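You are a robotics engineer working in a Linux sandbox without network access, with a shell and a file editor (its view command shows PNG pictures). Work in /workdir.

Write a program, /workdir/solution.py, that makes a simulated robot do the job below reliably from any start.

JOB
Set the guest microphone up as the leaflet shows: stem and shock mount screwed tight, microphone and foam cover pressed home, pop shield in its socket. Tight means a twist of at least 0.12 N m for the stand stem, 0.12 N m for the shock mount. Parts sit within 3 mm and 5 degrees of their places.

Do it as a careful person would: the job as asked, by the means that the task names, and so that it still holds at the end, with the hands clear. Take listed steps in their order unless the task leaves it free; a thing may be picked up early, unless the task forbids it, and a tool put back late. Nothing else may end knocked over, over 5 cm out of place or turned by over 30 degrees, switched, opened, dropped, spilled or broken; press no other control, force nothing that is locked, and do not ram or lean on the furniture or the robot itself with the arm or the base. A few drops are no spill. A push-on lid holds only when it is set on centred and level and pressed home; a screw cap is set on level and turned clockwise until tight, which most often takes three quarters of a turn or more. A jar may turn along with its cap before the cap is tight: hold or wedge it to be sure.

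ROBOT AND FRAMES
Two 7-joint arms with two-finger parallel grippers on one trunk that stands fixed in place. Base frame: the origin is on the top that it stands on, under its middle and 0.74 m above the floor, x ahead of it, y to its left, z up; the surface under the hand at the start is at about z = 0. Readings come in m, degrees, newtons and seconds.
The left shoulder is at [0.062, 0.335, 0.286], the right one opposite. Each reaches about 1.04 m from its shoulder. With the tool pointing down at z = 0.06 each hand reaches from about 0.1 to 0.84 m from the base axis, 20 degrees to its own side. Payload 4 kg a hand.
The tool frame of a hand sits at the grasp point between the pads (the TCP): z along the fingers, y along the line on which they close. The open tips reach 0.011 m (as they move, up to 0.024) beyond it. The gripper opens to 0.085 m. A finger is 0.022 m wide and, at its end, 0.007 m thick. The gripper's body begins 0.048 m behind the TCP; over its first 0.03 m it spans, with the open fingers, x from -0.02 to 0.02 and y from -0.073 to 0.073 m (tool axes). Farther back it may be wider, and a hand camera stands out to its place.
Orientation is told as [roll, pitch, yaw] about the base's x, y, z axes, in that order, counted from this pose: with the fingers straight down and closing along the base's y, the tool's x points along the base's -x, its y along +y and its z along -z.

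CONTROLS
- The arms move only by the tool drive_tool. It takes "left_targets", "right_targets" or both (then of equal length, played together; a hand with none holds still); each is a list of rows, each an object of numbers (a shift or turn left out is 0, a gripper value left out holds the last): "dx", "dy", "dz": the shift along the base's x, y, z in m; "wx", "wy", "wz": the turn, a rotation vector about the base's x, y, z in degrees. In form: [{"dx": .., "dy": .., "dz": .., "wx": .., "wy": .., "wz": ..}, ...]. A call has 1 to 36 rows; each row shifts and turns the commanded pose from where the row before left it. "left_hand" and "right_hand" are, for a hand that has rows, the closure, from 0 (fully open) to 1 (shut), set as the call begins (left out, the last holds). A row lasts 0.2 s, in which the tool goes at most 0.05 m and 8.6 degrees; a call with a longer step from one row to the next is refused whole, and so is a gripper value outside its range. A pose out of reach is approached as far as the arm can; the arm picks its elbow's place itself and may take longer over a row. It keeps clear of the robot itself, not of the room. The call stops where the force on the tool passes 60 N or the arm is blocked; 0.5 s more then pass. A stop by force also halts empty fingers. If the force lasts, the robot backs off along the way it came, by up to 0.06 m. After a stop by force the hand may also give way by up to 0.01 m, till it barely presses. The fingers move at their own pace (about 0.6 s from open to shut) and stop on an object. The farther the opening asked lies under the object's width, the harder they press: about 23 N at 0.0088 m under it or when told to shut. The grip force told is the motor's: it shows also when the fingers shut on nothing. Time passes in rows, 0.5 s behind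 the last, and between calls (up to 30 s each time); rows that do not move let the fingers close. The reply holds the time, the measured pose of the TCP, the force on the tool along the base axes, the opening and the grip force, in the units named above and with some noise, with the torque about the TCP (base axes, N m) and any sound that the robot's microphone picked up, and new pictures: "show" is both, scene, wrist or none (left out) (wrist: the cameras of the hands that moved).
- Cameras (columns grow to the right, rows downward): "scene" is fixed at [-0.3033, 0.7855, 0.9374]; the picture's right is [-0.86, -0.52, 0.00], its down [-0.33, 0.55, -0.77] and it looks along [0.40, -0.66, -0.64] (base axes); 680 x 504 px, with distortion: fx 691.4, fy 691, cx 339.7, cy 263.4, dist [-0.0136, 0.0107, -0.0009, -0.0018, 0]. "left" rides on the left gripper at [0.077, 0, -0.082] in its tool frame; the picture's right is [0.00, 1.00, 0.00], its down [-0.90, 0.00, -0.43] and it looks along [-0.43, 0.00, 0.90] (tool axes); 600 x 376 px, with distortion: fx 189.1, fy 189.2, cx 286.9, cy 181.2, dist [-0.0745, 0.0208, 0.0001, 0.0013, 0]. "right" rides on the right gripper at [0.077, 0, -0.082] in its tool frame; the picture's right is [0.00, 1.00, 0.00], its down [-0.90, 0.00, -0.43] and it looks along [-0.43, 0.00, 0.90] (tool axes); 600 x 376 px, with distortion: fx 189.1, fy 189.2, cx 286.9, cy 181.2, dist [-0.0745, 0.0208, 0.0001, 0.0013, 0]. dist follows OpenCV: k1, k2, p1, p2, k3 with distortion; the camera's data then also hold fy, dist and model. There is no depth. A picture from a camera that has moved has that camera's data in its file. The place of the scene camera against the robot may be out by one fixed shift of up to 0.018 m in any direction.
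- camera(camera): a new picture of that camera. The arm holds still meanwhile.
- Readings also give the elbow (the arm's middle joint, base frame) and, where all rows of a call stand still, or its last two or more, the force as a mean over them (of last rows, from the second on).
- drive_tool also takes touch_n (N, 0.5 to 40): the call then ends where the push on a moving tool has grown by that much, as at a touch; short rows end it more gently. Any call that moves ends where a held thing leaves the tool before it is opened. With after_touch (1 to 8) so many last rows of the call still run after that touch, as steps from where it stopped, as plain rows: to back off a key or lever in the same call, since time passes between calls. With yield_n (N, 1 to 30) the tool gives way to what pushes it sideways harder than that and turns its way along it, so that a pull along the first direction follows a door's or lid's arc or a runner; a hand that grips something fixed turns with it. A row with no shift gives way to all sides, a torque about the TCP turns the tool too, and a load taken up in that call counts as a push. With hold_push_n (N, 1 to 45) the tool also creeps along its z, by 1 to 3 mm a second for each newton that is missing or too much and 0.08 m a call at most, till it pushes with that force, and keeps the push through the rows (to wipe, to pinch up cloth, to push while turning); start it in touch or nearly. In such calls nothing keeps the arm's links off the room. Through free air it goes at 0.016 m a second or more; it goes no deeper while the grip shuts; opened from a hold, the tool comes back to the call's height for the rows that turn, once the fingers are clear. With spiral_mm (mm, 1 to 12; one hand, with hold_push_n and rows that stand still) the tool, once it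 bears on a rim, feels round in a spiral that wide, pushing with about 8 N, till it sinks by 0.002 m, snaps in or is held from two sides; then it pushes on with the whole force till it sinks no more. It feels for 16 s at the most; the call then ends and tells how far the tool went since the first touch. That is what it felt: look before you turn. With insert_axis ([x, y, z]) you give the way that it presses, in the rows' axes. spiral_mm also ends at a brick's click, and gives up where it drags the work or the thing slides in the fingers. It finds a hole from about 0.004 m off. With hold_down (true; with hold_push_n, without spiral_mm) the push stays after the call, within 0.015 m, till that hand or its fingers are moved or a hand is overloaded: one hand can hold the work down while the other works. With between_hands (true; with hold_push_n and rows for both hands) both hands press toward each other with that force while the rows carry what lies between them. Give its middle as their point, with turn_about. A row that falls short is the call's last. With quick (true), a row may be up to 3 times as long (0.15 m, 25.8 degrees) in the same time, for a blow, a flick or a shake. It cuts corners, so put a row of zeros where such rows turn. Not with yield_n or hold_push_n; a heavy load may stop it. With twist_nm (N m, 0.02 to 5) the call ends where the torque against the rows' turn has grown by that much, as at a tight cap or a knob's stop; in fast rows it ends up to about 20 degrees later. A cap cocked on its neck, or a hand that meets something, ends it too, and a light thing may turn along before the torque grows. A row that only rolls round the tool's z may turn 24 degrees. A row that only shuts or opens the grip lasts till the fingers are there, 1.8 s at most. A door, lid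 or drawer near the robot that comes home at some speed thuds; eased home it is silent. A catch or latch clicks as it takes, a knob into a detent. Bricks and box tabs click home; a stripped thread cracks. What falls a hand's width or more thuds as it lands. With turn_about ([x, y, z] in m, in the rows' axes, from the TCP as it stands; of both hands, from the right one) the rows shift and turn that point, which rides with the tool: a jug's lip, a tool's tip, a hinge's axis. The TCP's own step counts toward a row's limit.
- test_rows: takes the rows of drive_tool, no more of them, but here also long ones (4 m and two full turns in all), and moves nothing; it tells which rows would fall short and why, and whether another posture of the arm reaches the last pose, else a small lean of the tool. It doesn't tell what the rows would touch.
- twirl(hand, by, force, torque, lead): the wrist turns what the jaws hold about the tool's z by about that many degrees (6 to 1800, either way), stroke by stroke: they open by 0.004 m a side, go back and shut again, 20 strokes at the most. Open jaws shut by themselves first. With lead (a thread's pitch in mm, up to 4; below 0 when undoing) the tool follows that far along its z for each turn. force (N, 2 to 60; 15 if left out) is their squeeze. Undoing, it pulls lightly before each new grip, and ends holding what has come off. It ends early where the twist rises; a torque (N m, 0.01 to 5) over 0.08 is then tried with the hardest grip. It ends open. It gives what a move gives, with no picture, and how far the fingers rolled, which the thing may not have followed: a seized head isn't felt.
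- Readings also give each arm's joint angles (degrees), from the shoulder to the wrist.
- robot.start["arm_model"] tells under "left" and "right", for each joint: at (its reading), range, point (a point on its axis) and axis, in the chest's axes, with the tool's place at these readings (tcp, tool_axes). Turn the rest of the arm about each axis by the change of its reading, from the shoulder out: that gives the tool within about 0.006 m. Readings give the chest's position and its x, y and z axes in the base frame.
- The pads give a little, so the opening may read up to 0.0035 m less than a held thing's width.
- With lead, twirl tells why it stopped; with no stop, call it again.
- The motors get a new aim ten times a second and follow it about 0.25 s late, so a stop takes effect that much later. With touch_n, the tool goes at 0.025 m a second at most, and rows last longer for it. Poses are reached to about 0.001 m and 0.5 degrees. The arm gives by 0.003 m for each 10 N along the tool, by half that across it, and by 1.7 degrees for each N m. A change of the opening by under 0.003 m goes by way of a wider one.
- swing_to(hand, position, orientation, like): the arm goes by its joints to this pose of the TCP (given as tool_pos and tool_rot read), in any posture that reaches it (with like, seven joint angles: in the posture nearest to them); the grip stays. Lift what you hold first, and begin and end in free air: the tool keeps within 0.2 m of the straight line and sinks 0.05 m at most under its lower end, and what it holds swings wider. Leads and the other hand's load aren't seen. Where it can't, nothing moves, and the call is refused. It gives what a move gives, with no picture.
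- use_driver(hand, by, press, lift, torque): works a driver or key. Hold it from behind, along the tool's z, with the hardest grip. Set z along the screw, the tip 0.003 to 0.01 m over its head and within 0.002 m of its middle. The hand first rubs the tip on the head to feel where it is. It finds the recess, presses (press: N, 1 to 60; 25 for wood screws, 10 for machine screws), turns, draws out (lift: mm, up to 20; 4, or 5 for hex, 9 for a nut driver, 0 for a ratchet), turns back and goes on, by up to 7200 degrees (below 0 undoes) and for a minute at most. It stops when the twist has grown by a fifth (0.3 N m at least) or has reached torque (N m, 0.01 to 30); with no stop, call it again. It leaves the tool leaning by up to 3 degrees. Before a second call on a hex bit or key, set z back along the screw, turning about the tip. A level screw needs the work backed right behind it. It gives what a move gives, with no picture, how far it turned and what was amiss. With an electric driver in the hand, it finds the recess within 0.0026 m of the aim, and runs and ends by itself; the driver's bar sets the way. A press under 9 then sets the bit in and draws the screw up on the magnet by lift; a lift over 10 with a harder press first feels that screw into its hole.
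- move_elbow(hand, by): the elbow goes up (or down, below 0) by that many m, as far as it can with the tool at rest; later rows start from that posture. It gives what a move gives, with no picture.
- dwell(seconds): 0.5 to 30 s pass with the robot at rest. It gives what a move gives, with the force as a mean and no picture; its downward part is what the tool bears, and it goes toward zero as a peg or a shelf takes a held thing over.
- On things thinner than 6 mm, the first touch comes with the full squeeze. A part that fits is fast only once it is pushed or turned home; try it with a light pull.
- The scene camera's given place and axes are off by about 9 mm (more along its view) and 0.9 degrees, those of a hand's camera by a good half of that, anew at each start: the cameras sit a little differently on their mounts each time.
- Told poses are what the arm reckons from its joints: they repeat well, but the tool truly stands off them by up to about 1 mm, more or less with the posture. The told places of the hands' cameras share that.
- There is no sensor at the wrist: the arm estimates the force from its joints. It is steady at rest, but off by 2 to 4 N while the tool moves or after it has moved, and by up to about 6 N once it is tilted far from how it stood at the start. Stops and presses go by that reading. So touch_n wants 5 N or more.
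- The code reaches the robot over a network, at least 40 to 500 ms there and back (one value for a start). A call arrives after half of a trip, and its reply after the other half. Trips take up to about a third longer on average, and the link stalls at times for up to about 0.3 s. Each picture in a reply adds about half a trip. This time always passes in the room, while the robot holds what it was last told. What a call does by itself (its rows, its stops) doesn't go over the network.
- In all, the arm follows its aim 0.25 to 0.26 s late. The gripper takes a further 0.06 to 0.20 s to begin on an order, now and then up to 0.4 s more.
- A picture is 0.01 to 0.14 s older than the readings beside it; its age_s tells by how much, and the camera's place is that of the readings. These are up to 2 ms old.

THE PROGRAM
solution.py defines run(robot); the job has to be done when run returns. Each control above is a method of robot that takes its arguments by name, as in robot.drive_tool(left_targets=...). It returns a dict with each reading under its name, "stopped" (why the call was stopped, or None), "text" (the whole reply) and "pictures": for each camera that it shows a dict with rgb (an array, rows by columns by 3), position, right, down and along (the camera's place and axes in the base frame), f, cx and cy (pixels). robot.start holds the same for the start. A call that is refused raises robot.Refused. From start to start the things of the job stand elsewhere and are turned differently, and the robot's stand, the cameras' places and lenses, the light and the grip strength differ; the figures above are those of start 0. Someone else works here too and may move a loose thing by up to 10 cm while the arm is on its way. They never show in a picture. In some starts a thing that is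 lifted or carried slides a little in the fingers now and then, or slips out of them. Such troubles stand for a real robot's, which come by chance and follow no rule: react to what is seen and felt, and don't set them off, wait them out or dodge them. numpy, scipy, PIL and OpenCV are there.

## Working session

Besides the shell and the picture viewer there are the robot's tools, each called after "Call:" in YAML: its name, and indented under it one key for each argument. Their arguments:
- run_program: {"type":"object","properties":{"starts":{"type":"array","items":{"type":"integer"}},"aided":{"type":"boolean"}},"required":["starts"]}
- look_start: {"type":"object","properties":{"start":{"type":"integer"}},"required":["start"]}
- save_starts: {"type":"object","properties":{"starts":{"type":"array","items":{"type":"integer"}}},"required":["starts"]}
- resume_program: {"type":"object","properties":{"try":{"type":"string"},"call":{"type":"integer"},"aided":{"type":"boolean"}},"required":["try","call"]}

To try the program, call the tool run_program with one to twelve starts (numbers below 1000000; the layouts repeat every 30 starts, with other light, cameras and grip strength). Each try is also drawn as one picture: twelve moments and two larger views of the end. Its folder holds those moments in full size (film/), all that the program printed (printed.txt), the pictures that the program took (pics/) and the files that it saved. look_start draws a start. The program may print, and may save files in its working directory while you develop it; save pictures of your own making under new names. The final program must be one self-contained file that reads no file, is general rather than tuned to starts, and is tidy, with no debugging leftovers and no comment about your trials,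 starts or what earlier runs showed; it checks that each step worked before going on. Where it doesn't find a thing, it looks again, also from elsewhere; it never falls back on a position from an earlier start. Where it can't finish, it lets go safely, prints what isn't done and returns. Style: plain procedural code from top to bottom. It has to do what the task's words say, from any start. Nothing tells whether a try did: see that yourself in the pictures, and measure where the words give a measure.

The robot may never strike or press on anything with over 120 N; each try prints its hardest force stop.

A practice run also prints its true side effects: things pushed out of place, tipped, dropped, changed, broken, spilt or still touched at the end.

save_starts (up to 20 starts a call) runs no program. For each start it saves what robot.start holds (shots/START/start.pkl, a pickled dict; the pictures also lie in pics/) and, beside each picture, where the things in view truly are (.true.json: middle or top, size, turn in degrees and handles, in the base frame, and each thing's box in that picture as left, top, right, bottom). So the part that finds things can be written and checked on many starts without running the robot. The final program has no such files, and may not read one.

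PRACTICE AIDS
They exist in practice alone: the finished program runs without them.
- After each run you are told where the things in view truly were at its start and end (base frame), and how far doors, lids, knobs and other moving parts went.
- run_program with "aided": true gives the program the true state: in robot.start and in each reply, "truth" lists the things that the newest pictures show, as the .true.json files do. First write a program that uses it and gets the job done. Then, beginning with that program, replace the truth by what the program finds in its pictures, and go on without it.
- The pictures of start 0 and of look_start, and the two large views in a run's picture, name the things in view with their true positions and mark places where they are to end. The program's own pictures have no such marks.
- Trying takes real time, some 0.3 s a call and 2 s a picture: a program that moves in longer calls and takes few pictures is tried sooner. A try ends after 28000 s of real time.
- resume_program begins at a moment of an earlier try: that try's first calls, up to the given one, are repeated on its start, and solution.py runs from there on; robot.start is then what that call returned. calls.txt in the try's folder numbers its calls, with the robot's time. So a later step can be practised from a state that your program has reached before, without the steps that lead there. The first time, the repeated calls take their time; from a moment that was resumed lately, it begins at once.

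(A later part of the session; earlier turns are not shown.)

```bash
cd /workdir; cat src/30_motion.py
```

```text
# ---------------------------------------------------------------- moving

CRUISE = 0.085


def where(job, hand):
    """The pose that the arm reads; job.aim holds the one it was last told."""
    axes = Rotation.from_euler("xyz", job.now[hand + "_tool_rot"], degrees=True).as_matrix()
    return pose_of(job.now[hand + "_tool_pos"], axes @ FINGERS_DOWN)


def turning(job, hand, pose):
    """By how much the hand has to turn about the vertical to get to a pose."""
    return wrap(pose[3] - job.aim[hand][3])


def opening_of(job, hand):
    return job.now[hand + "_opening"]


def closure_for(opening):
    return float(np.clip(1 - opening / WIDEST, 0, 1))


def command(job, control, **arguments):
    """Calls a control of the robot and keeps its readings."""
    try:
        reply = getattr(job.robot, control)(**arguments)
    except job.robot.Refused as refusal:
        raise Setback(f"{control} was refused: {refusal}") from refusal
    if "left_tool_pos" in reply:
        job.now = reply
        job.heard += str(reply.get("heard", ""))
    if control in ("twirl", "swing_to"):
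        job.aim[arguments["hand"]] = where(job, arguments["hand"])
    return reply


def first_that_works(action, options, tries=4):
    """Does the action with one option after the other until it meets no setback."""
    setback = Setback("no way to do it within reach")
    for option in itertools.islice(options, tries):
        try:
            return action(option)
        except Setback as latest:
            setback = latest
    raise setback


def rows_along(poses):
    rows = []
    for a, b in zip(poses, poses[1:]):
        turn = Rotation.from_matrix(tool_axes(b) @ tool_axes(a).T).as_rotvec(degrees=True)
        rows.append(dict(zip(("dx", "dy", "dz", "wx", "wy", "wz"), map(float, [*(b - a)[:3], *turn]))))
    return rows


def fell_short(reply):
    return any("out of reach" in key for key in reply)


def drive(job, hand, poses, **options):
    """Drives one hand through the poses (the first is where it is), up to the first stop."""
    rows = rows_along(poses)
    for first in range(0, len(rows), 36):
        reply = command(job, "drive_tool", **{hand + "_targets": rows[first:first + 36]}, **options)
        if reply["stopped"] or fell_short(reply):
            poses = [where(job, hand)]
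            break
    job.aim[hand] = np.array(poses[-1], float)
    if job.held and opening_of(job, job.held.hand) < max(job.held.width - 0.005, 0.002):
        raise Slip(f"the {job.held.name} slipped out of the fingers")
    return reply


def hold(job, hand, rows=1, **options):
    return drive(job, hand, [job.aim[hand]] * (rows + 1), **options)


def set_fingers(job, hand, opening):
    hold(job, hand, 2, **{hand + "_hand": closure_for(opening)})
    return opening_of(job, hand)


def straight(start, goal, step=0.03):
    """Poses on the straight way, at most a row apart."""
    change = np.array(goal, float) - start
    change[3] = wrap(change[3])
    count = int(max(np.linalg.norm(change[:3]) / step, np.linalg.norm(change[3:]) / 6)) + 1
    return list(np.linspace(start, start + change, count + 1))


def follow(job, hand, poses):
    reply = drive(job, hand, poses)
    if reply["stopped"] or fell_short(reply):
        raise Setback(f"the {hand} arm did not get through: {reply['stopped'] or 'out of reach'}")


def move(job, hand, goal, step=0.03):
    follow(job, hand, straight(job.aim[hand], goal, step))


def settle(job, hand, goal):
    """Goes to the goal, and once more if the reading is still well off it."""
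    move(job, hand, goal, 0.015)
    error = where(job, hand) - goal
    if np.linalg.norm(error[:3]) > 0.0008 or np.abs(wrap(error[3:])).max() > 0.6:
        job.aim[hand] = where(job, hand)
        move(job, hand, goal)


def raise_elbow(job, hand):
    """Brings the elbow back on top, which is the posture that all plans assume."""
    planned = posture(hand, where(job, hand))
    if planned and np.linalg.norm(planned.elbow - job.now[hand + "_elbow"]) > 0.06:
        command(job, "move_elbow", hand=hand, by=0.4)


def in_reach(job, hand, poses):
    """Asks the robot whether the arm can follow these poses from where it stands.

    Where the robot keeps a wider berth round itself than the plan did, later plans do so too.
    """
    poses = [poses[k] for k in np.unique(np.linspace(0, len(poses) - 1, 37).round().astype(int))]
    verdict = command(job, "test_rows", **{hand + "_targets": rows_along(poses)})["text"]
    too_close = re.search(r"row (\d+): the arm would meet", verdict)
    balls = leading_balls(hand, poses[int(too_close[1])], hand_balls(opening_of(job, hand))) if too_close else None
    if balls is not None:
        robot = robot_balls(job, hand)
        rooms = rooms_between(robot, balls)
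        if 0 < rooms.min() < 0.02:
            job.berths[hand].append(robot[rooms.argmin()] + [0, 0, 0, rooms.min() + 0.005])
    return "fall short" not in verdict


def leading_balls(hand, pose, body):
    """The hand (balls in the tool frame) and the forearm at a pose; None if that is out of reach."""
    arm = posture(hand, pose)
    if arm is None:
        return None
    return np.vstack([placed(body, pose[:3], tool_axes(pose)), np.linspace([*arm.elbow, 0.06], [*arm.wrist, 0.056], 6)])


def room_at(hand, pose, body, obstacles):
    """Least room round the hand and the forearm; -1 if out of reach."""
    balls = leading_balls(hand, pose, body)
    if balls is None:
        return -1.0
    low, high = balls[:, :3].min(axis=0) - 0.12, balls[:, :3].max(axis=0) + 0.12
    near = ((obstacles[:, :3] + obstacles[:, 3:] > low) & (obstacles[:, :3] - obstacles[:, 3:] < high)).all(axis=1)
    return min(room_between(balls, obstacles[near]), 0.06) if near.any() else 0.06


def station_of(hand, pose):
    """A pose as the arm sees it: the wrist's bearing, distance and height from the shoulder, and the hand's angles."""
    wrist, arm = backed_off(pose, WRIST_TO_TCP)[:3] - shoulder(hand), posture(hand, pose)
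    wound = 180 - SIDE[hand] * arm.joints[6] if arm else 180
    yaw = wound + wrap(pose[3] - bearing(wrist) - wound)
    return np.array([bearing(wrist), np.hypot(wrist[0], wrist[1]), wrist[2], yaw, *pose[4:]])


def strain(hand, pose):
    """0 where a slanting hand can come and go with ease, 1 and more at the ends of the arm's range."""
    pan, out, z = station_of(hand, pose)[:3]
    span = np.hypot(out, z)
    tightness = max(0, (0.33 - span) / 0.075, (span - 0.68) / 0.08, (0.15 - out) / 0.06, (abs(pan) - 100) / 40)
    return slant_of(pose) / 45 * tightness


def pose_at(hand, station):
    """The pose at a station, which is first drawn into the arm's range."""
    pan, out, z, yaw, lean, roll = station
    out = np.clip(out, np.sqrt(max(0.2551**2 - z**2, 0.0901**2)), np.sqrt(max(0.7219**2 - z**2, 0.01)))
    return backed_off([*(shoulder(hand) + out * heading(pan) + z * UP), wrap(pan + yaw), lean, roll], -WRIST_TO_TCP)


def poses_between(hand, a, b):
    """Poses from one station to another, the first left out."""
    count = int(np.linalg.norm((b - a) * [0.0175 * max(a[1], b[1]), 1, 1, 0.004, 0.005, 0.005]) / 0.03) + 1
    return [pose_at(hand, station) for station in np.linspace(a, b, count + 1)[1:]]


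def routes(hand, start, goal, body, obstacles):
    """Free routes to the goal, as poses: the roomy, plain and low ones first."""
    if room_at(hand, goal, body, obstacles) < -0.002:
        return
    a, b = station_of(hand, start), station_of(hand, goal)
    ends = [(pose, room_at(hand, pose, body, obstacles) if posture(hand, pose) else 0, lowest(body, pose))
            for pose in (start, goal)]
    least = min(a[2], b[2])
    if gap(start, goal) > 0.12 or np.abs(wrap(goal - start)[3:]).max() > 30:
        least = max(station[2] + CRUISE - low for station, (_, _, low) in zip((a, b), ends))
    for margin, tries in ((0.035, 100), (0.015, 500), (0.005, 500)):
        free = functools.partial(way_is_free, hand, body, obstacles, ends, margin)
        plain = ([a] + [raised(end, z - end[2]) for end in (a, b) if z > end[2] + 0.002] + [b]
                 for z in np.arange(least, least + 0.4, 0.05))
        for stations in itertools.chain(filter(free, plain), detours(a, b, free, tries)):
            poses = [start] + [pose for pair in zip(stations, stations[1:]) for pose in poses_between(hand, *pair)]
            yield [start] + [pose for pair in zip(poses, poses[1:]) for pose in straight(*pair, 0.04)[1:]]


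def way_is_free(hand, body, obstacles, ends, margin, stations):
    """Whether the way through the stations keeps a margin; near its ends it may be as tight and low as they are."""
    poses = [pose for pair in zip(stations, stations[1:]) for pose in poses_between(hand, *pair)]
    for pose in poses[3::7] + poses:
        needed, floor = margin, CRUISE - 0.03
        for end, room, low in ends:
            away = gap(pose, end) + 0.001 * np.abs(wrap(pose - end)[3:]).sum()
            needed, floor = min(needed, room - 0.003 + 0.25 * away), min(floor, low - 0.003 + 0.25 * away)
        if lowest(body, pose) < floor or room_at(hand, pose, body, obstacles) < needed:
            return False
    return True


def detours(a, b, free, tries):
    """Stations from a to b, found by growing a tree of free steps from each end until the two can be joined."""
    scale = np.array([0.009, 1, 1, 0.002, 0.006, 0.008])
    random = np.random.default_rng(0)
    trees = [[[a]], [[b]]]
    for attempt in range(tries):
        own, other = trees[attempt % 2], trees[1 - attempt % 2]
        aim = own[random.integers(len(own))][-1] + (random.normal(0, 0.08, 6) + [0, 0, 0.02, 0, 0, 0]) / scale
        path = min(own, key=lambda path: np.linalg.norm((path[-1] - aim) * scale))
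        step = path[-1] + random.uniform(0.2, 0.8) * (aim - path[-1])
        if free([path[-1], step]):
            own.append(path + [step])
            onward = min(other, key=lambda path: np.linalg.norm((path[-1] - step) * scale))
            if free([step, onward[-1]]):
                stations = (own[-1] + onward[::-1])[::-1 if attempt % 2 else 1]
                kept = [0]
                while kept[-1] < len(stations) - 1:
                    kept.append(next((k for k in range(len(stations) - 1, kept[-1] + 1, -1)
                                      if free([stations[kept[-1]], stations[k]])), kept[-1] + 1))
                yield [stations[k] for k in kept]
                return


def body_of(job, hand):
    balls = hand_balls(WIDEST if hand in job.parked else opening_of(job, hand))
    held = job.held
    return np.vstack([balls, balls_of(held.name, held)]) if held and held.hand == hand else balls


def travel(job, hand, goal, reset=True):
    """Takes the hand, and what it holds, to the goal by a free route."""
    employ(job, hand)
    if reset and abs(job.now[hand + "_joint angles"][2]) > 70:
        with contextlib.suppress(Setback):
            reset_posture(job, hand)
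    free_routes = routes(hand, job.aim[hand], np.array(goal, float), body_of(job, hand), obstacle_balls(job, hand))
    poses = None
    for poses in itertools.islice(free_routes, 3):
        if in_reach(job, hand, poses):
            follow(job, hand, poses)
            raise_elbow(job, hand)
            return
    if poses is None or not reset:
        raise Setback(f"no free way for the {hand} hand")
    reset_posture(job, hand)
    travel(job, hand, goal, reset=False)


def swing(job, hand, pose):
    """Goes by the joints to the pose, in the elbow-up posture; for free air only."""
    angles = Rotation.from_matrix(tool_axes(pose) @ FINGERS_DOWN).as_euler("xyz", degrees=True)
    reply = command(job, "swing_to", hand=hand, position=pose[:3].tolist(), orientation=angles.tolist(),
                    like=[float(angle) for angle in posture(hand, pose).joints])
    if reply["stopped"]:
        raise Setback(f"the {hand} arm was stopped: {reply['stopped']}")


def reset_posture(job, hand):
    """Rises to where there is room and untwists an arm whose elbow has wandered."""
    body, obstacles = body_of(job, hand), obstacle_balls(job, hand)
    if not in_reach(job, hand, [job.aim[hand], raised(job.aim[hand], 0.03)]):
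        ease_outward(job, hand, body, obstacles)
    here = station_of(hand, job.aim[hand])
    here[2] = max(here[2], 0.36 + 0.4 * max(body[:, 2].max() - 0.03, 0))
    drawn_in, ahead = (np.array([pan, 0.25, here[2], here[3], 0, 0]) for pan in (here[0], 0))

    def untwist(pose):
        travel(job, hand, pose, reset=False)
        swing(job, hand, pose)

    poses = poses_between(hand, here, drawn_in) + poses_between(hand, drawn_in, ahead)
    first_that_works(untwist, [pose for pose in poses if room_at(hand, pose, body, obstacles) > 0.055][::5], tries=3)


def ease_outward(job, hand, body, obstacles):
    """Frees an arm whose elbow has strayed to the mast, by taking the hand up and away from there."""
    for x, y in ((0.04, 0.06), (0, 0.06), (0.06, 0)):
        poses = straight(job.aim[hand], job.aim[hand] + [x, y * SIDE[hand], 0.05, 0, 0, 0], 0.01)
        if min(room_at(hand, pose, body, obstacles) for pose in poses[2:]) > 0 and in_reach(job, hand, poses):
            follow(job, hand, poses)
            return


def park_poses(hand):
    """The stations of an arm that turns out of the other's way, close round its own column."""
    poses = []
    for angle, out in ((-25, 0.13), (130, 0.13), (135, 0.28)):
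        spot = shoulder(hand) + out * heading(SIDE[hand] * angle)
        poses.append(np.array([spot[0], spot[1], 0.42, SIDE[hand] * (angle + 90), 0, 0]))
    return poses


def park(job, hand):
    if hand not in job.parked:
        job.busy = hand
        travel(job, hand, park_poses(hand)[0])
        set_fingers(job, hand, 0)
        for station in park_poses(hand):
            swing(job, hand, station)
        job.parked.add(hand)
        job.busy, job.waiting = job.waiting, None


def employ(job, hand):
    """Makes this hand the one at work: the other is parked, this one comes round."""
    if job.busy == hand:
        return
    if job.waiting != OTHER[hand]:
        park(job, OTHER[hand])
    if hand in job.parked:
        for station in park_poses(hand)[1::-1]:
            swing(job, hand, station)
        set_fingers(job, hand, WIDEST)
        job.parked.remove(hand)
    job.busy = hand


def unfold(job):
    """Brings both arms from wherever they start to the elbow-up posture over the table."""
    for hand in SIDE:
        pose = job.aim[hand]
        inward = 0.04 * unit((shoulder(hand) - pose[:3]) * [1, 1, 0])
        drive(job, hand, straight(pose, raised(pose, max(0.34 - pose[2], 0.01)) + [*inward, 0, 0, 0]))
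    ready = {hand: np.array([0.28, 0.17 * side, 0.4, 0, 0, 0]) for hand, side in SIDE.items()}
    for hand in sorted(SIDE, key=lambda hand: SIDE[hand] * job.aim[hand][1]):
        drive(job, hand, straight(job.aim[hand], ready[hand]))
    for hand in SIDE:
        swing(job, hand, ready[hand])
```

```bash
cd /workdir; cat src/50_looking.py; sed -n 1,272p src/60_handling.py
```

```text
# ---------------------------------------------------------------- looking around


def survey(job):
    """Views of the whole table from high up with both hands' cameras."""
    views = []
    for hand in sorted(SIDE, key=lambda hand: hand != job.busy):
        employ(job, hand)
        for x, y, yaw in ((0.25, 0.08, 0), (0.24, 0.3, 90), (0.18, 0.54, 180)):
            pose = np.array([x, y * SIDE[hand], 0.38, (yaw + 40 * np.sin(3 * whim(job))) * SIDE[hand], 0, 0])
            if room_at(hand, pose, hand_balls(WIDEST), obstacle_balls(job, hand)) > 0.04:
                with contextlib.suppress(Setback):
                    views.append(look_from(job, hand, [pose]))
            if views and job.table is None:
                map_room(job, views)
    if not views:
        raise Setback("the table could not be looked at")
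    return views


def map_room(job, views):
    map_table(job, views)
    find_leaflet(job, views)
    map_wall(job)


def guess_place(job, views, name, ruled_out=()):
    """Notes the likeliest place of a part in views from high up; standing is likelier than lying."""
    found = guesses(job, views, name, ruled_out=ruled_out)
    if found:
        job.things[name] = max(found, key=lambda guess: guess[1] + 0.06 * stands(guess[0]))[0]
    return bool(found)


def take_stock(job):
    """Maps the table, finds the parts roughly and calibrates both hand cameras on the stand's foot."""
    views = survey(job)
    map_room(job, views)
    map_wood(job, views)
    if not guess_place(job, views, "foot"):
        views = survey(job)
        if not guess_place(job, views, "foot"):
            raise Setback("the stand's foot was not found")
    for hand in {view.hand for view in views}:
        own = [view for view in views if view.hand == hand]
        job.corrections[hand], _ = fit_camera([(job.things["foot"], own)], NO_BALLS, slack=0.005)
    for name in ("foot", *PLAINEST_FIRST):
        guess_place(job, views, name)
    map_boards(job)
    surveyed = job.things["foot"]
    for hand in sorted(SIDE, key=lambda hand: hand != job.busy):
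        with contextlib.suppress(Setback):
            calibrate(job, hand, [(surveyed, [view for view in views if view.hand == hand])])


def calibrate(job, hand, groups):
    """Looks at the foot from several sides until one correction of the camera explains all views."""
    poses = []
    for _ in range(9):
        foot, view = find_stand(job, hand, viewpoints(job, hand, "foot", poses, above=0.05 if poses else 0.14))
        poses.append(view.tool)
        if not groups or gap(foot.base, groups[-1][0].base) > 0.012:
            groups.append((foot, []))
        groups[-1] = (foot, groups[-1][1] + [view])
        correction, agreement = fit_camera(groups, screens_for(job, ["foot"]))
        if agreement < 0.7:
            groups, poses = [], []
            continue
        job.corrections[hand] = correction
        set_stand(job, refine(job, groups[-1][1][-3:], "foot", foot))
        if len(groups[-1][1]) >= 3 and len(poses) >= 4:
            return


def seat_of(job, name):
    foot = job.things["foot"]
    out = SOCKET_OUT if name == "shield" else 0
    return SimpleNamespace(base=foot.base + out * foot.axes[:, 0] + PARTS[name].seat * UP, axes=foot.axes)


def set_stand(job, foot):
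    job.things["foot"] = foot
    for name in job.on_stand:
        job.things[name] = seat_of(job, name)


def stand_in(job, view):
    """Notes where the stand is in this view, be it where it was or nearby; tells whether it shows."""
    known = job.things["foot"]
    foot = fit_foot(job, view, known)
    if foot.quality < 0.75:
        for name in job.on_stand:
            del job.things[name]
        anew = SimpleNamespace(base=(recognise(job, view, "foot", known.base) or known).base, axes=known.axes)
        set_stand(job, anew)
        foot = max(foot, fit_foot(job, view, anew), key=lambda fit: fit.quality)
    set_stand(job, foot if foot.quality > SURE["foot"] else known)
    return foot.quality > SURE["foot"]


def find_stand(job, hand, poses):
    """Looks at the stand from the first of the poses, then from higher up and from other sides."""
    view = look_from(job, hand, poses)
    earlier = []
    while not stand_in(job, view):
        if len(earlier) == 3:
            raise Setback("the stand is not where it was")
        view = look_from(job, hand, viewpoints(job, hand, "foot", earlier, above=0.25))
        earlier.append(view.tool)
    return job.things["foot"], view


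def find_socket(job, hand):
    """Looks at the stand until the socket's slot shows: from where it should, then from one side after the other."""
    earlier = []
    for attempt in range(6):
        socket = seat_of(job, "shield").base * [1, 1, 0] + SOCKET_TOP * UP + 0.014 * ring(6)
        screens = np.vstack([balls_of(name, job.things[name]) for name in job.on_stand])
        poses = (pose for pose in viewpoints(job, hand, "foot", earlier)
                 if attempt > 1 or in_sight(pose, socket, body_of(job, hand), screens))
        with contextlib.suppress(Setback):
            foot, view = find_stand(job, hand, poses)
            if foot.slot_shows:
                return
            earlier.append(view.tool)
    raise Setback("the socket does not show")


def handiest(job, point):
    """The hands in the order in which they suit a point."""
    return sorted(SIDE, key=lambda hand: abs(gap(shoulder(hand), point) - 0.42) - 0.15 * (hand == job.busy))


def look_at(job, name, earlier=(), above=0.05):
    def look(hand):
        return look_from(job, hand, viewpoints(job, hand, name, earlier, above))
    return first_that_works(look, handiest(job, job.things[name].base))


def neighbours_of(job, name, within):
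    """The other small parts that lie loose within a distance of this one, the nearest first."""
    rooms = {other: room_between(balls_of(name, job.things[name]), balls_of(other, thing))
             for other, thing in job.things.items() if other not in (name, "foot", "shield", *job.on_stand)}
    return sorted((other for other in rooms if rooms[other] < within), key=rooms.get)


def note_neighbours(job, view, name):
    """Corrects the places of the things round a part, where a close view of it shows that they have been moved."""
    if gap(job.things["foot"].base, job.things[name].base) < 0.25 and has_left(job, view, "foot"):
        stand_in(job, view)
    for other in neighbours_of(job, name, 0.2):
        if refine(job, [view], other, job.things[other], reaches=(4, 2, 1.5)).quality < SURE[other]:
            found = recognise(job, view, other, middle_of(other, job.things[other]))
            if found and found.quality > SURE[other] + 0.15:
                job.things[other] = found


def close_look(job, name):
    """Looks for a part near its supposed place: from close by, from higher up, from another side.

    Gives the close view that shows it, or None.
    """
    earlier = []
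    for _ in range(7):
        expected = middle_of(name, job.things[name])
        try:
            view = look_at(job, name, earlier, above=(0.05, 0.22, 0.05)[len(earlier)])
        except Setback:
            break
        found = recognise(job, view, name, expected)
        if found:
            if name == "shield" and found.axes[:, 0] @ job.shield_front < -0.5:
                found.axes = found.axes * [-1, -1, 1]
            job.things[name] = found
        note_neighbours(job, view, name)
        if found and len(earlier) != 1 and gap(middle_of(name, found), expected) < 0.03:
            return view
        earlier = [] if found else earlier + [view.tool]
        if len(earlier) == 3:
            break
    return None


def locate(job, name):
    """Finds a loose part exactly: where it was, else wherever a survey shows its like. Gives the close view of it."""
    view = close_look(job, name) if name in job.things else None
    if view:
        return view
    overview, ruled_out = survey(job), []
    job.vain_searches += 1
    job.things.pop(name, None)
    for other in PLAINEST_FIRST:
        if other not in (name, "shield", *job.on_stand):
            guess_place(job, overview, other)
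    while view is None:
        if len(ruled_out) == 3 or not guess_place(job, overview, name, ruled_out):
            raise Setback(f"the {name} was not found")
        ruled_out.append(middle_of(name, job.things[name]))
        view = close_look(job, name)
    job.vain_searches = 0
    return view
# ---------------------------------------------------------------- taking and setting down

PLAY = 0.016
SHOVE = 0.06


def grasp_of(hand, name, thing, pose, width):
    """How a part sits in the hand that shuts on it at this pose."""
    axes = tool_axes(pose)
    return SimpleNamespace(hand=hand, name=name, width=width,
                           base=(thing.base - pose[:3]) @ axes, axes=axes.T @ thing.axes)


def pose_for(grasp, thing, turn=0.0):
    """The pose of the hand that holds its part like the thing, turned about the vertical through its lower end."""
    axes = spin(2, turn) @ thing.axes @ grasp.axes.T
    return pose_of(thing.base - axes @ grasp.base, axes)


def clearing(grasp):
    """How far the open hand must draw back along its fingers to be clear of the part."""
    balls = balls_of(grasp.name, grasp)
    between = balls[np.abs(balls[:, 0]) < 0.03]
    return tip_reach(grasp.width + PLAY) + 0.016 - lowest(between)


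def room_to_work(grasp, pose, obstacles):
    """The least room of the open hand at the pose and on its way there."""
    body = hand_balls(grasp.width + PLAY)
    if lowest(body[body[:, 2] < -0.04], pose) < 0.008:
        return -1.0
    room = 1.0
    for back in np.linspace(0, clearing(grasp), 3):
        room = min(room, room_at(grasp.hand, backed_off(pose, back), body, obstacles)) if room > 0 else room
    return room


def grip_poses(name, thing):
    """Poses with the fingers across the part and clear of what it rests on, each with the width they take.

    A lying part may be taken anywhere along its length, and with the finger tips barely below its middle.
    """
    support = lowest(balls_of(name, thing))
    for height, width in [(PARTS[name].grip, PARTS[name].width)] if stands(thing) else LYING_GRIPS[name]:
        fingers = finger_corners(width, width + PLAY)
        twists = (90, 270) if height > DISC_HEIGHT else range(0, 360, 15)
        for twist, lean in itertools.product(twists, range(-180, 180, 15)):
            axes = thing.axes @ tool_axes([0, 0, 0, twist, lean, 0])
            if axes[2, 2] < -0.4 and abs(axes[2, 1]) < 0.55:
                pose = pose_of(thing.base + height * thing.axes[:, 2], axes)
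                lift = max(support + 0.001 - lowest(fingers, pose), 0)
                if lift < tip_reach(width) - 0.004:
                    yield raised(pose, lift), width
                shallow = tip_reach(width) - 0.003 - 0.08 * width
                if not stands(thing) and lift < shallow - 0.003:
                    yield backed_off(pose, shallow), width


def whim(job):
    """A random addition to a choice's cost; it grows with the setbacks, so that a failed choice is not repeated."""
    return max(job.setbacks - 1, 0) * job.random.random()


def grasps(job, name, thing):
    """The ways to take a resting part, each with its cost."""
    options, obstacles = [], {hand: obstacle_balls(job, hand, leave_out=[name]) for hand in SIDE}
    for (pose, width), hand in itertools.product(grip_poses(name, thing), SIDE):
        grasp = grasp_of(hand, name, thing, pose, width)
        room = room_to_work(grasp, pose, obstacles[hand])
        if room > -0.003 and room_between(hand_balls(width + PLAY), balls_of(name, grasp)) > 0:
            off_grip = np.linalg.norm(grasp.base + PARTS[name].grip * grasp.axes[:, 2]) * (name != "shield")
            failures = sum(np.abs(tool_axes(pose) - tool_axes(failed)).max() < 0.3 for failed in job.failed_grips)
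            grasp.cost = (max(slant_of(pose), 4 * slant_of(pose) - 140) + 4 * abs(pose[5]) + 12 * (hand != job.busy)
                          + 1500 * max(0.02 - room, 0) + 200 * (room < 0.002) + 80 * strain(hand, pose)
                          + 1000 * min(off_grip, 0.03) - 500 * width + 50 * hides_shaft(grasp)
                          + 60 * failures + 10 * whim(job)
                          + 0.02 * abs(turning(job, hand, pose)) + 0.02 * abs(posture(hand, pose).joints[6]))
            options.append(grasp)
    return options


def free_spots(job, name, hands, around):
    """Bare places on the table within easy reach of the hands, the roomy and near ones first."""
    cells, inside = FLOOR[::7, ::7], job.table[::7, ::7]
    outs = np.array([np.linalg.norm((cells - shoulder(hand))[..., :2], axis=-1) for hand in hands])
    usable = (inside > 0.08) & (outs.min(axis=0) > 0.28) & (outs.max(axis=0) < 0.66)
    cells, inside = cells[usable], inside[usable]
    obstacles = obstacle_balls(job, hands[0], leave_out=[name])
    low = obstacles[obstacles[:, 2] < 0.28]
    room = (cdist(cells[:, :2], low[:, :2]) - low[:, 3]).min(axis=1, initial=1)
    cost = 0.1 * np.linalg.norm((cells - around)[:, :2], axis=1) - np.minimum(room, 0.1) - 0.3 * np.minimum(inside, 0.2)
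    return [cells[k] for k in np.argsort(cost)[:30] if room[k] > thickness_of(name) + 0.02]


def resting_places(job, grasp, lying, choosy=True):
    """Where the held part can be set down, standing or lying: (thing, pose) pairs.

    The choosy ask for a place where the hand lets it down all the way, and it is handy to take again.
    """
    name = grasp.name
    obstacles = {hand: obstacle_balls(job, hand, leave_out=[name]) for hand in SIDE}
    fitters = [hand for hand in SIDE if can_fit(job, top_grasp(hand, name), margin=0.008)] or [grasp.hand]
    if name == "shield":
        fitters = [OTHER[hand] for hand in fitters]
    around = job.things[name].base if name in job.things else job.aim[grasp.hand][:3]
    for fitter in sorted(fitters, key=lambda hand: hand != grasp.hand):
        for spot in free_spots(job, name, [grasp.hand, fitter], around):
            options = []
            for thing in lying_at(grasp, spot) if lying else [thing_at(spot, yaw) for yaw in range(0, 360, 20)]:
                pose, around_hand = release_pose(grasp, thing), obstacles[grasp.hand]
                room = min(room_to_work(grasp, pose, around_hand), room_between(balls_of(name, thing), around_hand))
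                drop = pose[2] - pose_for(grasp, thing)[2]
                easy = drop < (0.012 if lying else 0.001) and strain(grasp.hand, pose) < 0.5
                if room > 0.012 and (easy or not choosy):
                    options.append((min(room, 0.04) - 0.00005 * abs(turning(job, grasp.hand, pose)), thing, pose))
            options.sort(key=lambda option: -option[0])
            handy = ((thing, pose) for _, thing, pose in options
                     if not choosy or is_handy(fitter, name, thing, obstacles[fitter]))
            yield from itertools.islice(handy, 2)


def is_handy(hand, name, thing, obstacles):
    """Whether a hand can take a resting part with ease: from above, or one that lies at a slant toward its top."""
    if stands(thing):
        height, poses = PARTS[name].grip, [(yaw, 0) for yaw in range(0, 360, 20)]
    else:
        height, lean, yaw = LYING_GRIPS[name][0][0], 45 * (name != "shield"), bearing(thing.axes[:, 2])
        poses = [(yaw, lean), (yaw + 180, -lean)]
    poses = [np.array([*(thing.base + height * thing.axes[:, 2] + 0.011 * UP), yaw, lean, 0]) for yaw, lean in poses]
    return any(room_to_work(grasp_of(hand, name, thing, pose, PARTS[name].width), pose, obstacles) > 0.02
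               and strain(hand, pose) < 0.3 for pose in poses)


def release_pose(grasp, thing):
    """The pose in which the held part rests like the thing, or is as near to it as the fingers can come."""
    pose, corners = pose_for(grasp, thing), finger_corners(grasp.width, grasp.width + PLAY)
    return raised(pose, max(-lowest(np.vstack([hand_balls(grasp.width), corners]), pose), 0))


def level_rolls(grasp):
    """The two rolls of a tilted part at which the fingers that hold it close level."""
    return [roll - bearing(grasp.axes[1]) for roll in (90, 270)]


def lying_at(grasp, spot):
    """The held part lying on a spot in all headings."""
    return (resting(grasp.name, spot, yaw, 90, roll) for yaw in range(0, 360, 30) for roll in level_rolls(grasp))


def top_grasp(hand, name, twist=90, lean=0):
    """The upright part held from above."""
    part = PARTS[name]
    return grasp_of(hand, name, thing_at([0, 0, 0]), np.array([0, 0, part.grip, twist, lean, 0]), part.width)


def meetings(job, grasp):
    """Where the shield, held by its handle, can be passed to the other hand: the giver's pose and the taker's grasp."""
    if grasp.width != LYING_GRIPS["shield"][0][1]:
        return
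    giver, taker = grasp.hand, OTHER[grasp.hand]
    takes = (top_grasp(taker, "shield", twist, lean) for lean in (0, -15, -30, 15, -45, 30, 45) for twist in (90, 270))
    takes = [take for take in takes if can_fit(job, take, margin=0.004)][:4]
    obstacles = {hand: obstacle_balls(job, hand, leave_out=["shield"]) for hand in SIDE}
    body = np.vstack([hand_balls(grasp.width + PLAY), balls_of("shield", grasp)])
    spots = itertools.product((0.24, 0.32, 0.4), (0.28, 0.22, 0.35), (0.05, -0.03, 0.13))
    for (z, x, y), tilt, take in itertools.product(spots, (45, 60), takes):
        thing = min((thing_at([0, 0, 0], 90 * SIDE[taker], tilt, roll) for roll in level_rolls(grasp)),
                    key=lambda thing: slant_of(pose_for(grasp, thing)))
        thing.base = np.array([x, y * SIDE[taker], z]) - DISC_HEIGHT * thing.axes[:, 2]
        pose = pose_for(grasp, thing)
        if all(room_at(giver, backed_off(pose, back), body, obstacles[giver]) > 0.035 for back in (0, 0.04)):
            around = np.vstack([obstacles[taker], arm_at(giver, pose, grasp.width + PLAY)])
            if all(room_to_work(take, backed_off(pose_for(take, thing), back), around) > 0.02 for back in (0, 0.03)):
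                yield pose, take


def upright_slant(grasp):
    """The hand's slant when its part stands upright."""
    return slant_of(pose_for(grasp, thing_at([0, 0, 0])))


def can_right(job, grasp):
    """Whether a part so held can be brought upright for a better grip: stood up, or passed to the other hand."""
    if grasp.name == "shield":
        return any(meetings(job, grasp))
    return upright_slant(grasp) < 55 and any(resting_places(job, grasp, lying=False))


def slant_allowed(job, name):
    """The slant up to which a part is fitted as it is held: a round one is held from above, if that can be done."""
    from_above = name != "shield" and job.setbacks < 6 and any(can_fit(job, top_grasp(hand, name)) for hand in SIDE)
    return 20 if from_above else 55


def useful_grasps(job, name, times_taken):
    """Grasps with which the part can be fitted, else righted or brought nearer, else laid down handier; best first."""
    slant = slant_allowed(job, name)
    uses = [(0, lambda grasp: upright_slant(grasp) < slant and can_fit(job, grasp, margin=0.012, either_way=False)),
            (30, lambda grasp: upright_slant(grasp) < slant and can_fit(job, grasp, margin=0.012)),
            (60, lambda grasp: upright_slant(grasp) < slant and can_fit(job, grasp, margin=0.005)),
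            (100, lambda grasp: can_right(job, grasp)),
            (200 + 50 * times_taken, lambda grasp: any(resting_places(job, grasp, lying=True)))]
    verdicts = {}
    options = itertools.product(grasps(job, name, job.things[name]), uses)
    for grasp, (detour, test) in sorted(options, key=lambda option: option[0].cost + option[1][0]):
        sitting = np.round([*grasp.base, *grasp.axes[:, 2], *grasp.axes[:, 0] * (name == "shield")], 2)
        kind = (detour, grasp.hand, *sitting)
        if kind not in verdicts:
            verdicts[kind] = test(grasp)
        if verdicts[kind] and np.isfinite(grasp.cost):
            grasp.cost = np.inf
            yield grasp


def shove_starts(name, thing, way):
    """Where the fingers come down to move a part along a way, and how wide: shut behind it, or open round its ends."""
    balls = balls_of(name, thing)
    low = balls[balls[:, 2] < lowest(balls) + 0.03]
    middle = low[:, :3].mean(axis=0)
    behind = middle - way * (((middle - low[:, :3]) @ way + low[:, 3]).max() + 0.018)
    starts = [(behind + aside * np.cross(UP, way), bearing(way) + turn, 0, 0)
              for aside in (0, 0.009, -0.009) for turn in range(0, 360, 90)]
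    length = length_of(name)
    if abs(thing.axes[2, 2]) < 0.1 and length < 0.075:
        astride, along = middle_of(name, thing) + 0.004 * way, bearing(thing.axes[:, 2])
        starts += [(astride, along + turn, length, min(length + PLAY, WIDEST)) for turn in (90, 270)]
    for (spot, yaw, width, opening), lean, z in itertools.product(starts, (0, 30, -30), (0.003, 0.014)):
        pose = np.array([*spot[:2], 0, yaw, lean, 0])
        if z < middle[2]:
            yield raised(pose, z - lowest(finger_corners(width), pose)), opening


def shoves(job, name):
    """Ways to move a part along the table toward more room, the best first: (hand, opening, from, to)."""
    thing, options = job.things[name], []
    balls = balls_of(name, thing)
    for hand, way in itertools.product(SIDE, map(heading, range(0, 360, 15))):
        obstacles = obstacle_balls(job, hand, leave_out=[name])
        rooms = [room_between(balls + [*(way * far), 0], obstacles) for far in np.linspace(0, SHOVE, 6)]
        inside = job.table[cells_near(middle_of(name, thing) + SHOVE * way, CELL)].min(initial=1)
        if min(rooms) < min(rooms[0] - 0.003, 0.002) or inside < 0.05:
            continue
        for start, opening in shove_starts(name, thing, way):
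            body, end = hand_balls(opening), start + [*(SHOVE * way), 0, 0, 0]
            room = room_at(hand, start, body, obstacles)
            for pose in (raised(start, 0.06), (start + end) / 2, end, raised(end, 0.06)):
                room = min(room, room_at(hand, pose, body, obstacles)) if room > 0 else room
            if room > 0 and (opening or room_between(leading_balls(hand, start, body), balls) > 0):
                off_centre = abs(np.cross(way, middle_of(name, thing) - start[:3])[2])
                cost = (lowest(body, start) + 0.0002 * slant_of(start) + off_centre + 0.005 * (hand != job.busy)
                        + 0.005 * whim(job) - min(rooms[-1], 0.05) - 2 * min(room, 0.01))
                options.append((cost, hand, opening, start, end))
    return [option[1:] for option in sorted(options, key=lambda option: option[0])]


def shove(job, name):
    """Pushes or draws a part a little way off, if it lies close to something."""
    def approach(option):
        employ(job, option[0])
        set_fingers(job, *option[:2])
        travel(job, option[0], raised(option[2], 0.06))
        return option

    thing = job.things[name]
    room = room_between(balls_of(name, thing), obstacle_balls(job, job.busy, leave_out=[name]))
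    if room > 0.025 or name == "shield" and stands(thing):
        return
    hand, opening, start, end = first_that_works(approach, shoves(job, name))
    if not drive(job, hand, straight(job.aim[hand], start, 0.005), touch_n=8)["stopped"]:
        set_fingers(job, hand, 0)
        drive(job, hand, straight(start, end, 0.005), touch_n=8)
        thing.base = thing.base + (job.aim[hand] - start)[:3] * [1, 1, 0]
```

```bash
cd /workdir; sed -n 1,85p src/70_fitting.py; cat dev/fake.py dev/par.sh; cat dev/f3.py
```

```text
# ---------------------------------------------------------------- fitting a part to the stand

TIGHT = 0.2
PITCH, THREAD = 0.0015, 1440
HOVER = 0.025
MOST_SETBACKS, MOST_SEARCHES = 14, 5


def rooms_at_seat(job, grasp, turns):
    """The hand's room with its part on the seat, for some turns about the vertical; fitted parts do not count."""
    seat = seat_of(job, grasp.name)
    obstacles = obstacle_balls(job, grasp.hand, leave_out=[grasp.name] + job.on_stand)
    return {turn: room_to_work(grasp, pose_for(grasp, seat, turn), obstacles) for turn in turns}


def awkwardness(job, grasp, turn):
    """How far a turn at the seat is from the hand as it stands, and from the middle of the wrist's range."""
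    pose = pose_for(grasp, seat_of(job, grasp.name), turn)
    return (0.1 * abs(posture(grasp.hand, pose).joints[6]) + 0.05 * abs(turning(job, grasp.hand, pose))
            + 30 * strain(grasp.hand, pose) + 10 * whim(job))


def fitting_turns(job, grasp, margin=0.0, either_way=True):
    """Turns about the vertical with which the hand can bring its part to the seat, the best first."""
    covered = length_of(grasp.name) - (tip_reach(grasp.width) * UP - grasp.base) @ grasp.axes[:, 2]
    if upright_slant(grasp) > 55 or grasp.width != PARTS[grasp.name].width or covered < 0.011:
        return []
    seat, slim = seat_of(job, grasp.name), grasp.name == "shield"
    rooms = rooms_at_seat(job, grasp, (0, 180)[:1 + either_way] if slim else range(0, 360, 10))
    below = screens_for(job, [name for name in PARTS if name not in job.on_stand])
    turns = [turn for turn in rooms if rooms[turn] > margin + 0.008 * (not slim)
             and room_to_work(grasp, pose_for(grasp, seat, turn), below) > 0]
    if slim:
        return turns
    return sorted(turns, key=lambda turn: awkwardness(job, grasp, turn) - 1000 * min(rooms[turn], 0.04))


def can_fit(job, grasp, margin=0.0, either_way=True):
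    return bool(fitting_turns(job, grasp, margin, either_way))


def strokes(job, grasp):
    """Turns at the seat from which the hand can go on clockwise, each with how far; the best first."""
    rooms = rooms_at_seat(job, grasp, range(0, 360, 10))
    ways = [(turn, next((sweep for sweep in range(0, 170, 10) if rooms[(turn - sweep) % 360] < 0.016), 170) - 10)
            for turn in rooms]
    return sorted((way for way in ways if way[1] >= 40), key=lambda way: awkwardness(job, grasp, way[0]) - way[1])


def over_seat(job, grasp, turn, height, seat=None):
    """The hand's pose with the lower end of its part at a height over the seat."""
    seat = seat or seat_of(job, grasp.name)
    return raised(pose_for(grasp, seat, turn), height - seat.base[2])


def sighting_poses(job, grasp):
    """Poses beside the seat from which the camera looks down on it past the held part."""
    body, obstacles = body_of(job, grasp.hand), obstacle_balls(job, grasp.hand)
    for turn in fitting_turns(job, grasp)[::1 if grasp.name == "shield" else 3]:
        hover = over_seat(job, grasp, turn, PARTS[grasp.name].rim + 0.03)
        for aside in (0.075, 0.055, 0.035, 0.0):
            pose = hover - [*(aside * tool_axes(hover)[:, 0] * [1, 1, 0]), 0, 0, 0]
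            if aside == 0 or room_at(grasp.hand, pose, body, obstacles) > 0.018:
                yield pose
                break


def nearest_turn(job, grasp):
    """The fitting turn that takes the least turning of the hand as it stands."""
    turns = fitting_turns(job, grasp)
    if not turns:
        raise Setback(f"the {grasp.name} cannot be fitted as it is held")
    seat = seat_of(job, grasp.name)
    return min(turns, key=lambda turn: abs(turning(job, grasp.hand, pose_for(grasp, seat, turn))))


def line_up(job):
    """Brings the held part just over its seat; measures both, and gives the seat and the hand's turn."""
    grasp, hand, name = job.held, job.held.hand, job.held.name
    felt, socket_known = False, name != "shield"
    for _ in range(6):
        expected = seat_of(job, name)
        foot, first = find_stand(job, hand, sighting_poses(job, grasp))
        if not (socket_known or foot.slot_shows):
            find_socket(job, hand)
# kinematic stand-in for planning tests: perception is replaced by the true state
import pickle,sys,glob,json,time,copy,numpy as np
sys.path.insert(0,'/workdir/dev'); import data
from types import SimpleNamespace as NS
from scipy.spatial.transform import Rotation
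G={}; data.src(G); g=NS(**G)
def stock(s):
    return pickle.load(open('/workdir/dev/stocks.pkl','rb'))[s]
class Fake:
    class Refused(Exception): pass
    def __init__(s,world):
        s.world=world; s.pose={h:np.array([0.28,0.17*k,0.4,0,0,0.]) for h,k in g.SIDE.items()}; s.open={h:0.0852 for h in g.SIDE}; s.held=None; s.t=0; s.drop=None; s.turned={}; s.events=[]; s.minroom=(1,None)
        s.start=s.reply()
    def reply(s,**k):
        r=dict(stopped=None,text='',time=s.t)
        for h,p in s.pose.items():
            a=G['posture'](h,p); s.last=getattr(s,'last',{}); a=a or s.last.get(h); s.last[h]=a
            r[h+'_tool_pos']=p[:3].tolist(); r[h+'_tool_rot']=Rotation.from_matrix(g.tool_axes(p)@g.FINGERS_DOWN).as_euler('xyz',degrees=True).tolist()
            r[h+'_opening']=s.open[h]; r[h+'_elbow']=a.elbow.tolist(); r[h+'_joint angles']=a.joints; r[h+'_contact_force']=[0,0,0]
        r.update(k); return r
    def test_rows(s,**k): return dict(text='')
    def move_elbow(s,**k): return s.reply()
    def swing_to(s,hand,position,orientation,like):
        s.pose[hand]=g.pose_of(position,Rotation.from_euler('xyz',orientation,degrees=True).as_matrix()@g.FINGERS_DOWN); s.t+=3; return s.reply()
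    def twirl(s,hand,by,**k):
        n=s.near(hand); s.t+=9; done=min(by,1440-s.turned.get(n,0)); s.turned[n]=s.turned.get(n,0)+done; s.pose[hand][3]=g.wrap(s.pose[hand][3]-done)
        s.world[n].base[2]=g.PARTS[n].seat+0.006*(1-s.turned[n]/1440)
        return s.reply(stopped='torque asked for' if done<by else None,**{'fingers rolled':done})
    def near(s,h):
        best=None
        for n,t in s.world.items():
            if n=='foot': continue
            loc=(s.pose[h][:3]-t.base)@t.axes
            if np.hypot(*loc[:2])<0.022 and 0.003<loc[2]<g.length_of(n): best=n
        return best
    def drive_tool(s,touch_n=None,show=None,**k):
        heard=''
        for h in g.SIDE:
            if h+'_hand' in k:
                o=0.0852*(1-k[h+'_hand']); n=s.near(h) if not s.held or s.held.hand!=h else s.held.name
                if n:
                    z=((s.pose[h][:3]-s.world[n].base)@s.world[n].axes)[2]; w=g.PARTS[n].width if n!='shield' or z>0.16 else 0.0166 if z<0.075 else 0.006
                    if n=='mic' and z<0.035: w=0.0246
                    if o<w and s.open[h]>=w-1e-6: o=w; s.held=G['grasp_of'](h,n,s.world[n],s.pose[h],w); s.travelled=0
                    elif s.held and s.held.hand==h: s.held=None
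                s.open[h]=o; s.t+=0.6
            for r in k.get(h+'_targets',[]):
                v=[r.get(x,0) for x in('dx','dy','dz','wx','wy','wz')]; p=s.pose[h]; s.t+=0.2
                assert np.linalg.norm(v[:3])<=0.05 and (np.linalg.norm(v[3:])<=8.6 or (np.linalg.norm(v[3:])<=24 and np.linalg.norm(v[:3])<1e-9)),v
                p=s.pose[h]=g.pose_of(p[:3]+v[:3],Rotation.from_rotvec(v[3:],degrees=True).as_matrix()@g.tool_axes(p))
                if s.held and s.held.hand==h:
                    n=s.held.name; t=s.world[n]=NS(base=p[:3]+g.tool_axes(p)@s.held.base,axes=g.tool_axes(p)@s.held.axes); s.travelled+=np.hypot(*v[:2])
                    if s.drop and s.drop(s,n): s.held=None; s.open[h]=0; return s.reply(stopped='the held thing left the tool')
                    if touch_n and g.stands(t) and g.gap(t.base,s.world['foot'].base)<0.07 and t.base[2]<g.PARTS[n].seat:
                        s.pose[h][2]+=g.PARTS[n].seat-t.base[2]; t.base[2]=g.PARTS[n].seat; return s.reply(stopped='force changed',heard='snap')
        s.t+=0.7; return s.reply()
def simulate(layout,drop=None,verbose=False,done=(),edit=None,skip=()):
    S=copy.deepcopy(stock(layout)); world=S['world']
    if edit: edit(world,S)
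    R=Fake(world); R.drop=drop; R.S=S; J=[]
    def cp(t,q=1.0): return NS(base=t.base.copy(),axes=t.axes.copy(),quality=q,match=[1.0],slot_shows=True)
    def like(t,o,n):
        if n=='shield' and t.axes[:,0]@o.axes[:,0]<-0.5: t.axes=t.axes*[-1,-1,1]
        return t
    def take_stock(job):
        J.append(job); job.table=S['table']; job.wood=S['wood']; job.leaflet=S['leaflet']; job.wall=S['wall']; job.things={n:cp(t) for n,t in world.items()}; G['map_boards'](job)
        for n in done: job.on_stand.append(n); job.things[n]=G['seat_of'](job,n); world[n]=cp(job.things[n])
        if 'after' in S: S['after'](job,world)
        R.job=job
    def take_view(job,hand): R.t+=1; return NS(hand=hand,tool=G['where'](job,hand))
    def recognise(job,view,name,near): return cp(world[name]) if g.gap(g.middle_of(name,world[name]),near)<0.16 else None
    def guess_place(job,views,name,ruled_out=()): job.things[name]=cp(world[name]); return True
    def stand_in(job,view): G['set_stand'](job,cp(world['foot'])); return True
    G.update(take_stock=take_stock,take_view=take_view,recognise=recognise,guess_place=guess_place,stand_in=stand_in,fit_held=lambda job,v,felt=0:None,feel_depth=lambda job,seat,turn:0.0,fit_outline=lambda v,name,thing,*a:cp(world[name]),
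             refine=lambda job,v,name,thing,**k:like(cp(world[name]),thing,name),seen_height=lambda job,h,n:world[n].base[2],unfold=lambda job:None,has_left=lambda *a:False)
    if 'orig' not in G:
        G['orig']={n:G[n] for n in 'install take set_down hand_over travel line_up look_at fetch shove'.split()}
    def wrap(n):
        def f(job,*a,**k):
            if n=='install' and a[0] in list(done)+list(skip): return
            if time.process_time()-t0>60: raise TimeoutError
            if n=='shove': R.events.append('SHOVE')
            if n in('take','set_down','hand_over'): R.events.append(n[0]+(':'+a[0] if n=='take' else ''))
            try:
                r=G['orig'][n](job,*a,**k)
                if n=='shove': world[a[0]]=cp(job.things[a[0]])
                if n=='take': R.events[-1]+=f"{job.held.hand[0].upper()}{g.slant_of(R.pose[job.held.hand]):.0f}/{g.upright_slant(job.held):.0f}"
                return r
            except (G['Setback'],G['Slip']) as e:
                if not getattr(e,'told',0):
                    R.events.append(f'!{n}:{str(e)[:22]}'); e.told=1
                    if verbose: verbose(n,job,a,e)
                raise
        return f
    for n in G['orig']: G[n]=wrap(n)
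    out=[]; G['print']=lambda *a:out.append(a[0]); t0=time.process_time()
    try: G['run'](R)
    except TimeoutError: out.append('TIMEOUT')
    R.out=out; R.cpu=time.process_time()-t0; return R
def squeeze(ev):
    o=[]
    for e in ev:
        if o and o[-1][0]==e: o[-1][1]+=1
        else: o.append([e,1])
    return ' '.join(e+(f'x{k}' if k>1 else '') for e,k in o)
if __name__=='__main__':
    for s in (map(int,sys.argv[1:]) if sys.argv[1:] else range(30)):
        R=simulate(s); print(s,f't{R.t:.0f} cpu{R.cpu:.0f}',squeeze(R.events)[:330],*R.out,flush=True)
#!/bin/bash
# par.sh script args... : split args over two processes
export OMP_NUM_THREADS=1 OPENBLAS_NUM_THREADS=1; s=$1; shift; A=(); B=(); k=0
for x in "$@"; do if ((k++%2)); then B+=($x); else A+=($x); fi; done
cd /workdir/dev; timeout ${T:-560} python $s "${A[@]}" > /tmp/a.txt 2>&1 & timeout ${T:-560} python $s "${B[@]}" > /tmp/b.txt 2>&1; wait; cat /tmp/a.txt /tmp/b.txt
from f4 import *
for name in os.environ.get('P','shield').split():
  order=list(g.PARTS)[1:]; from collections import Counter; C=Counter()
  for L in map(int,sys.argv[1:]):
    for rep in range(int(os.environ.get('N',2))):
        drop,st=dropper(L,rep,name); R=simulate(L,drop=drop,done=order[:order.index(name)],skip=order[order.index(name)+1:])
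        ev=squeeze(R.events).replace('t:','').replace(name,''); ev=ev[ev.find('slipped')+7:]
        if R.out or R.cpu>20 or "SHOVE" in ev: print(name,f'{L}/{rep}',st.get('pose'),f'c{R.cpu:.0f}',ev[:190],'FAIL' if R.out else '',flush=True)
        else: C[(R.events.count('s'),R.events.count('h'))]+=1
  print(name,dict(C),flush=True)
```

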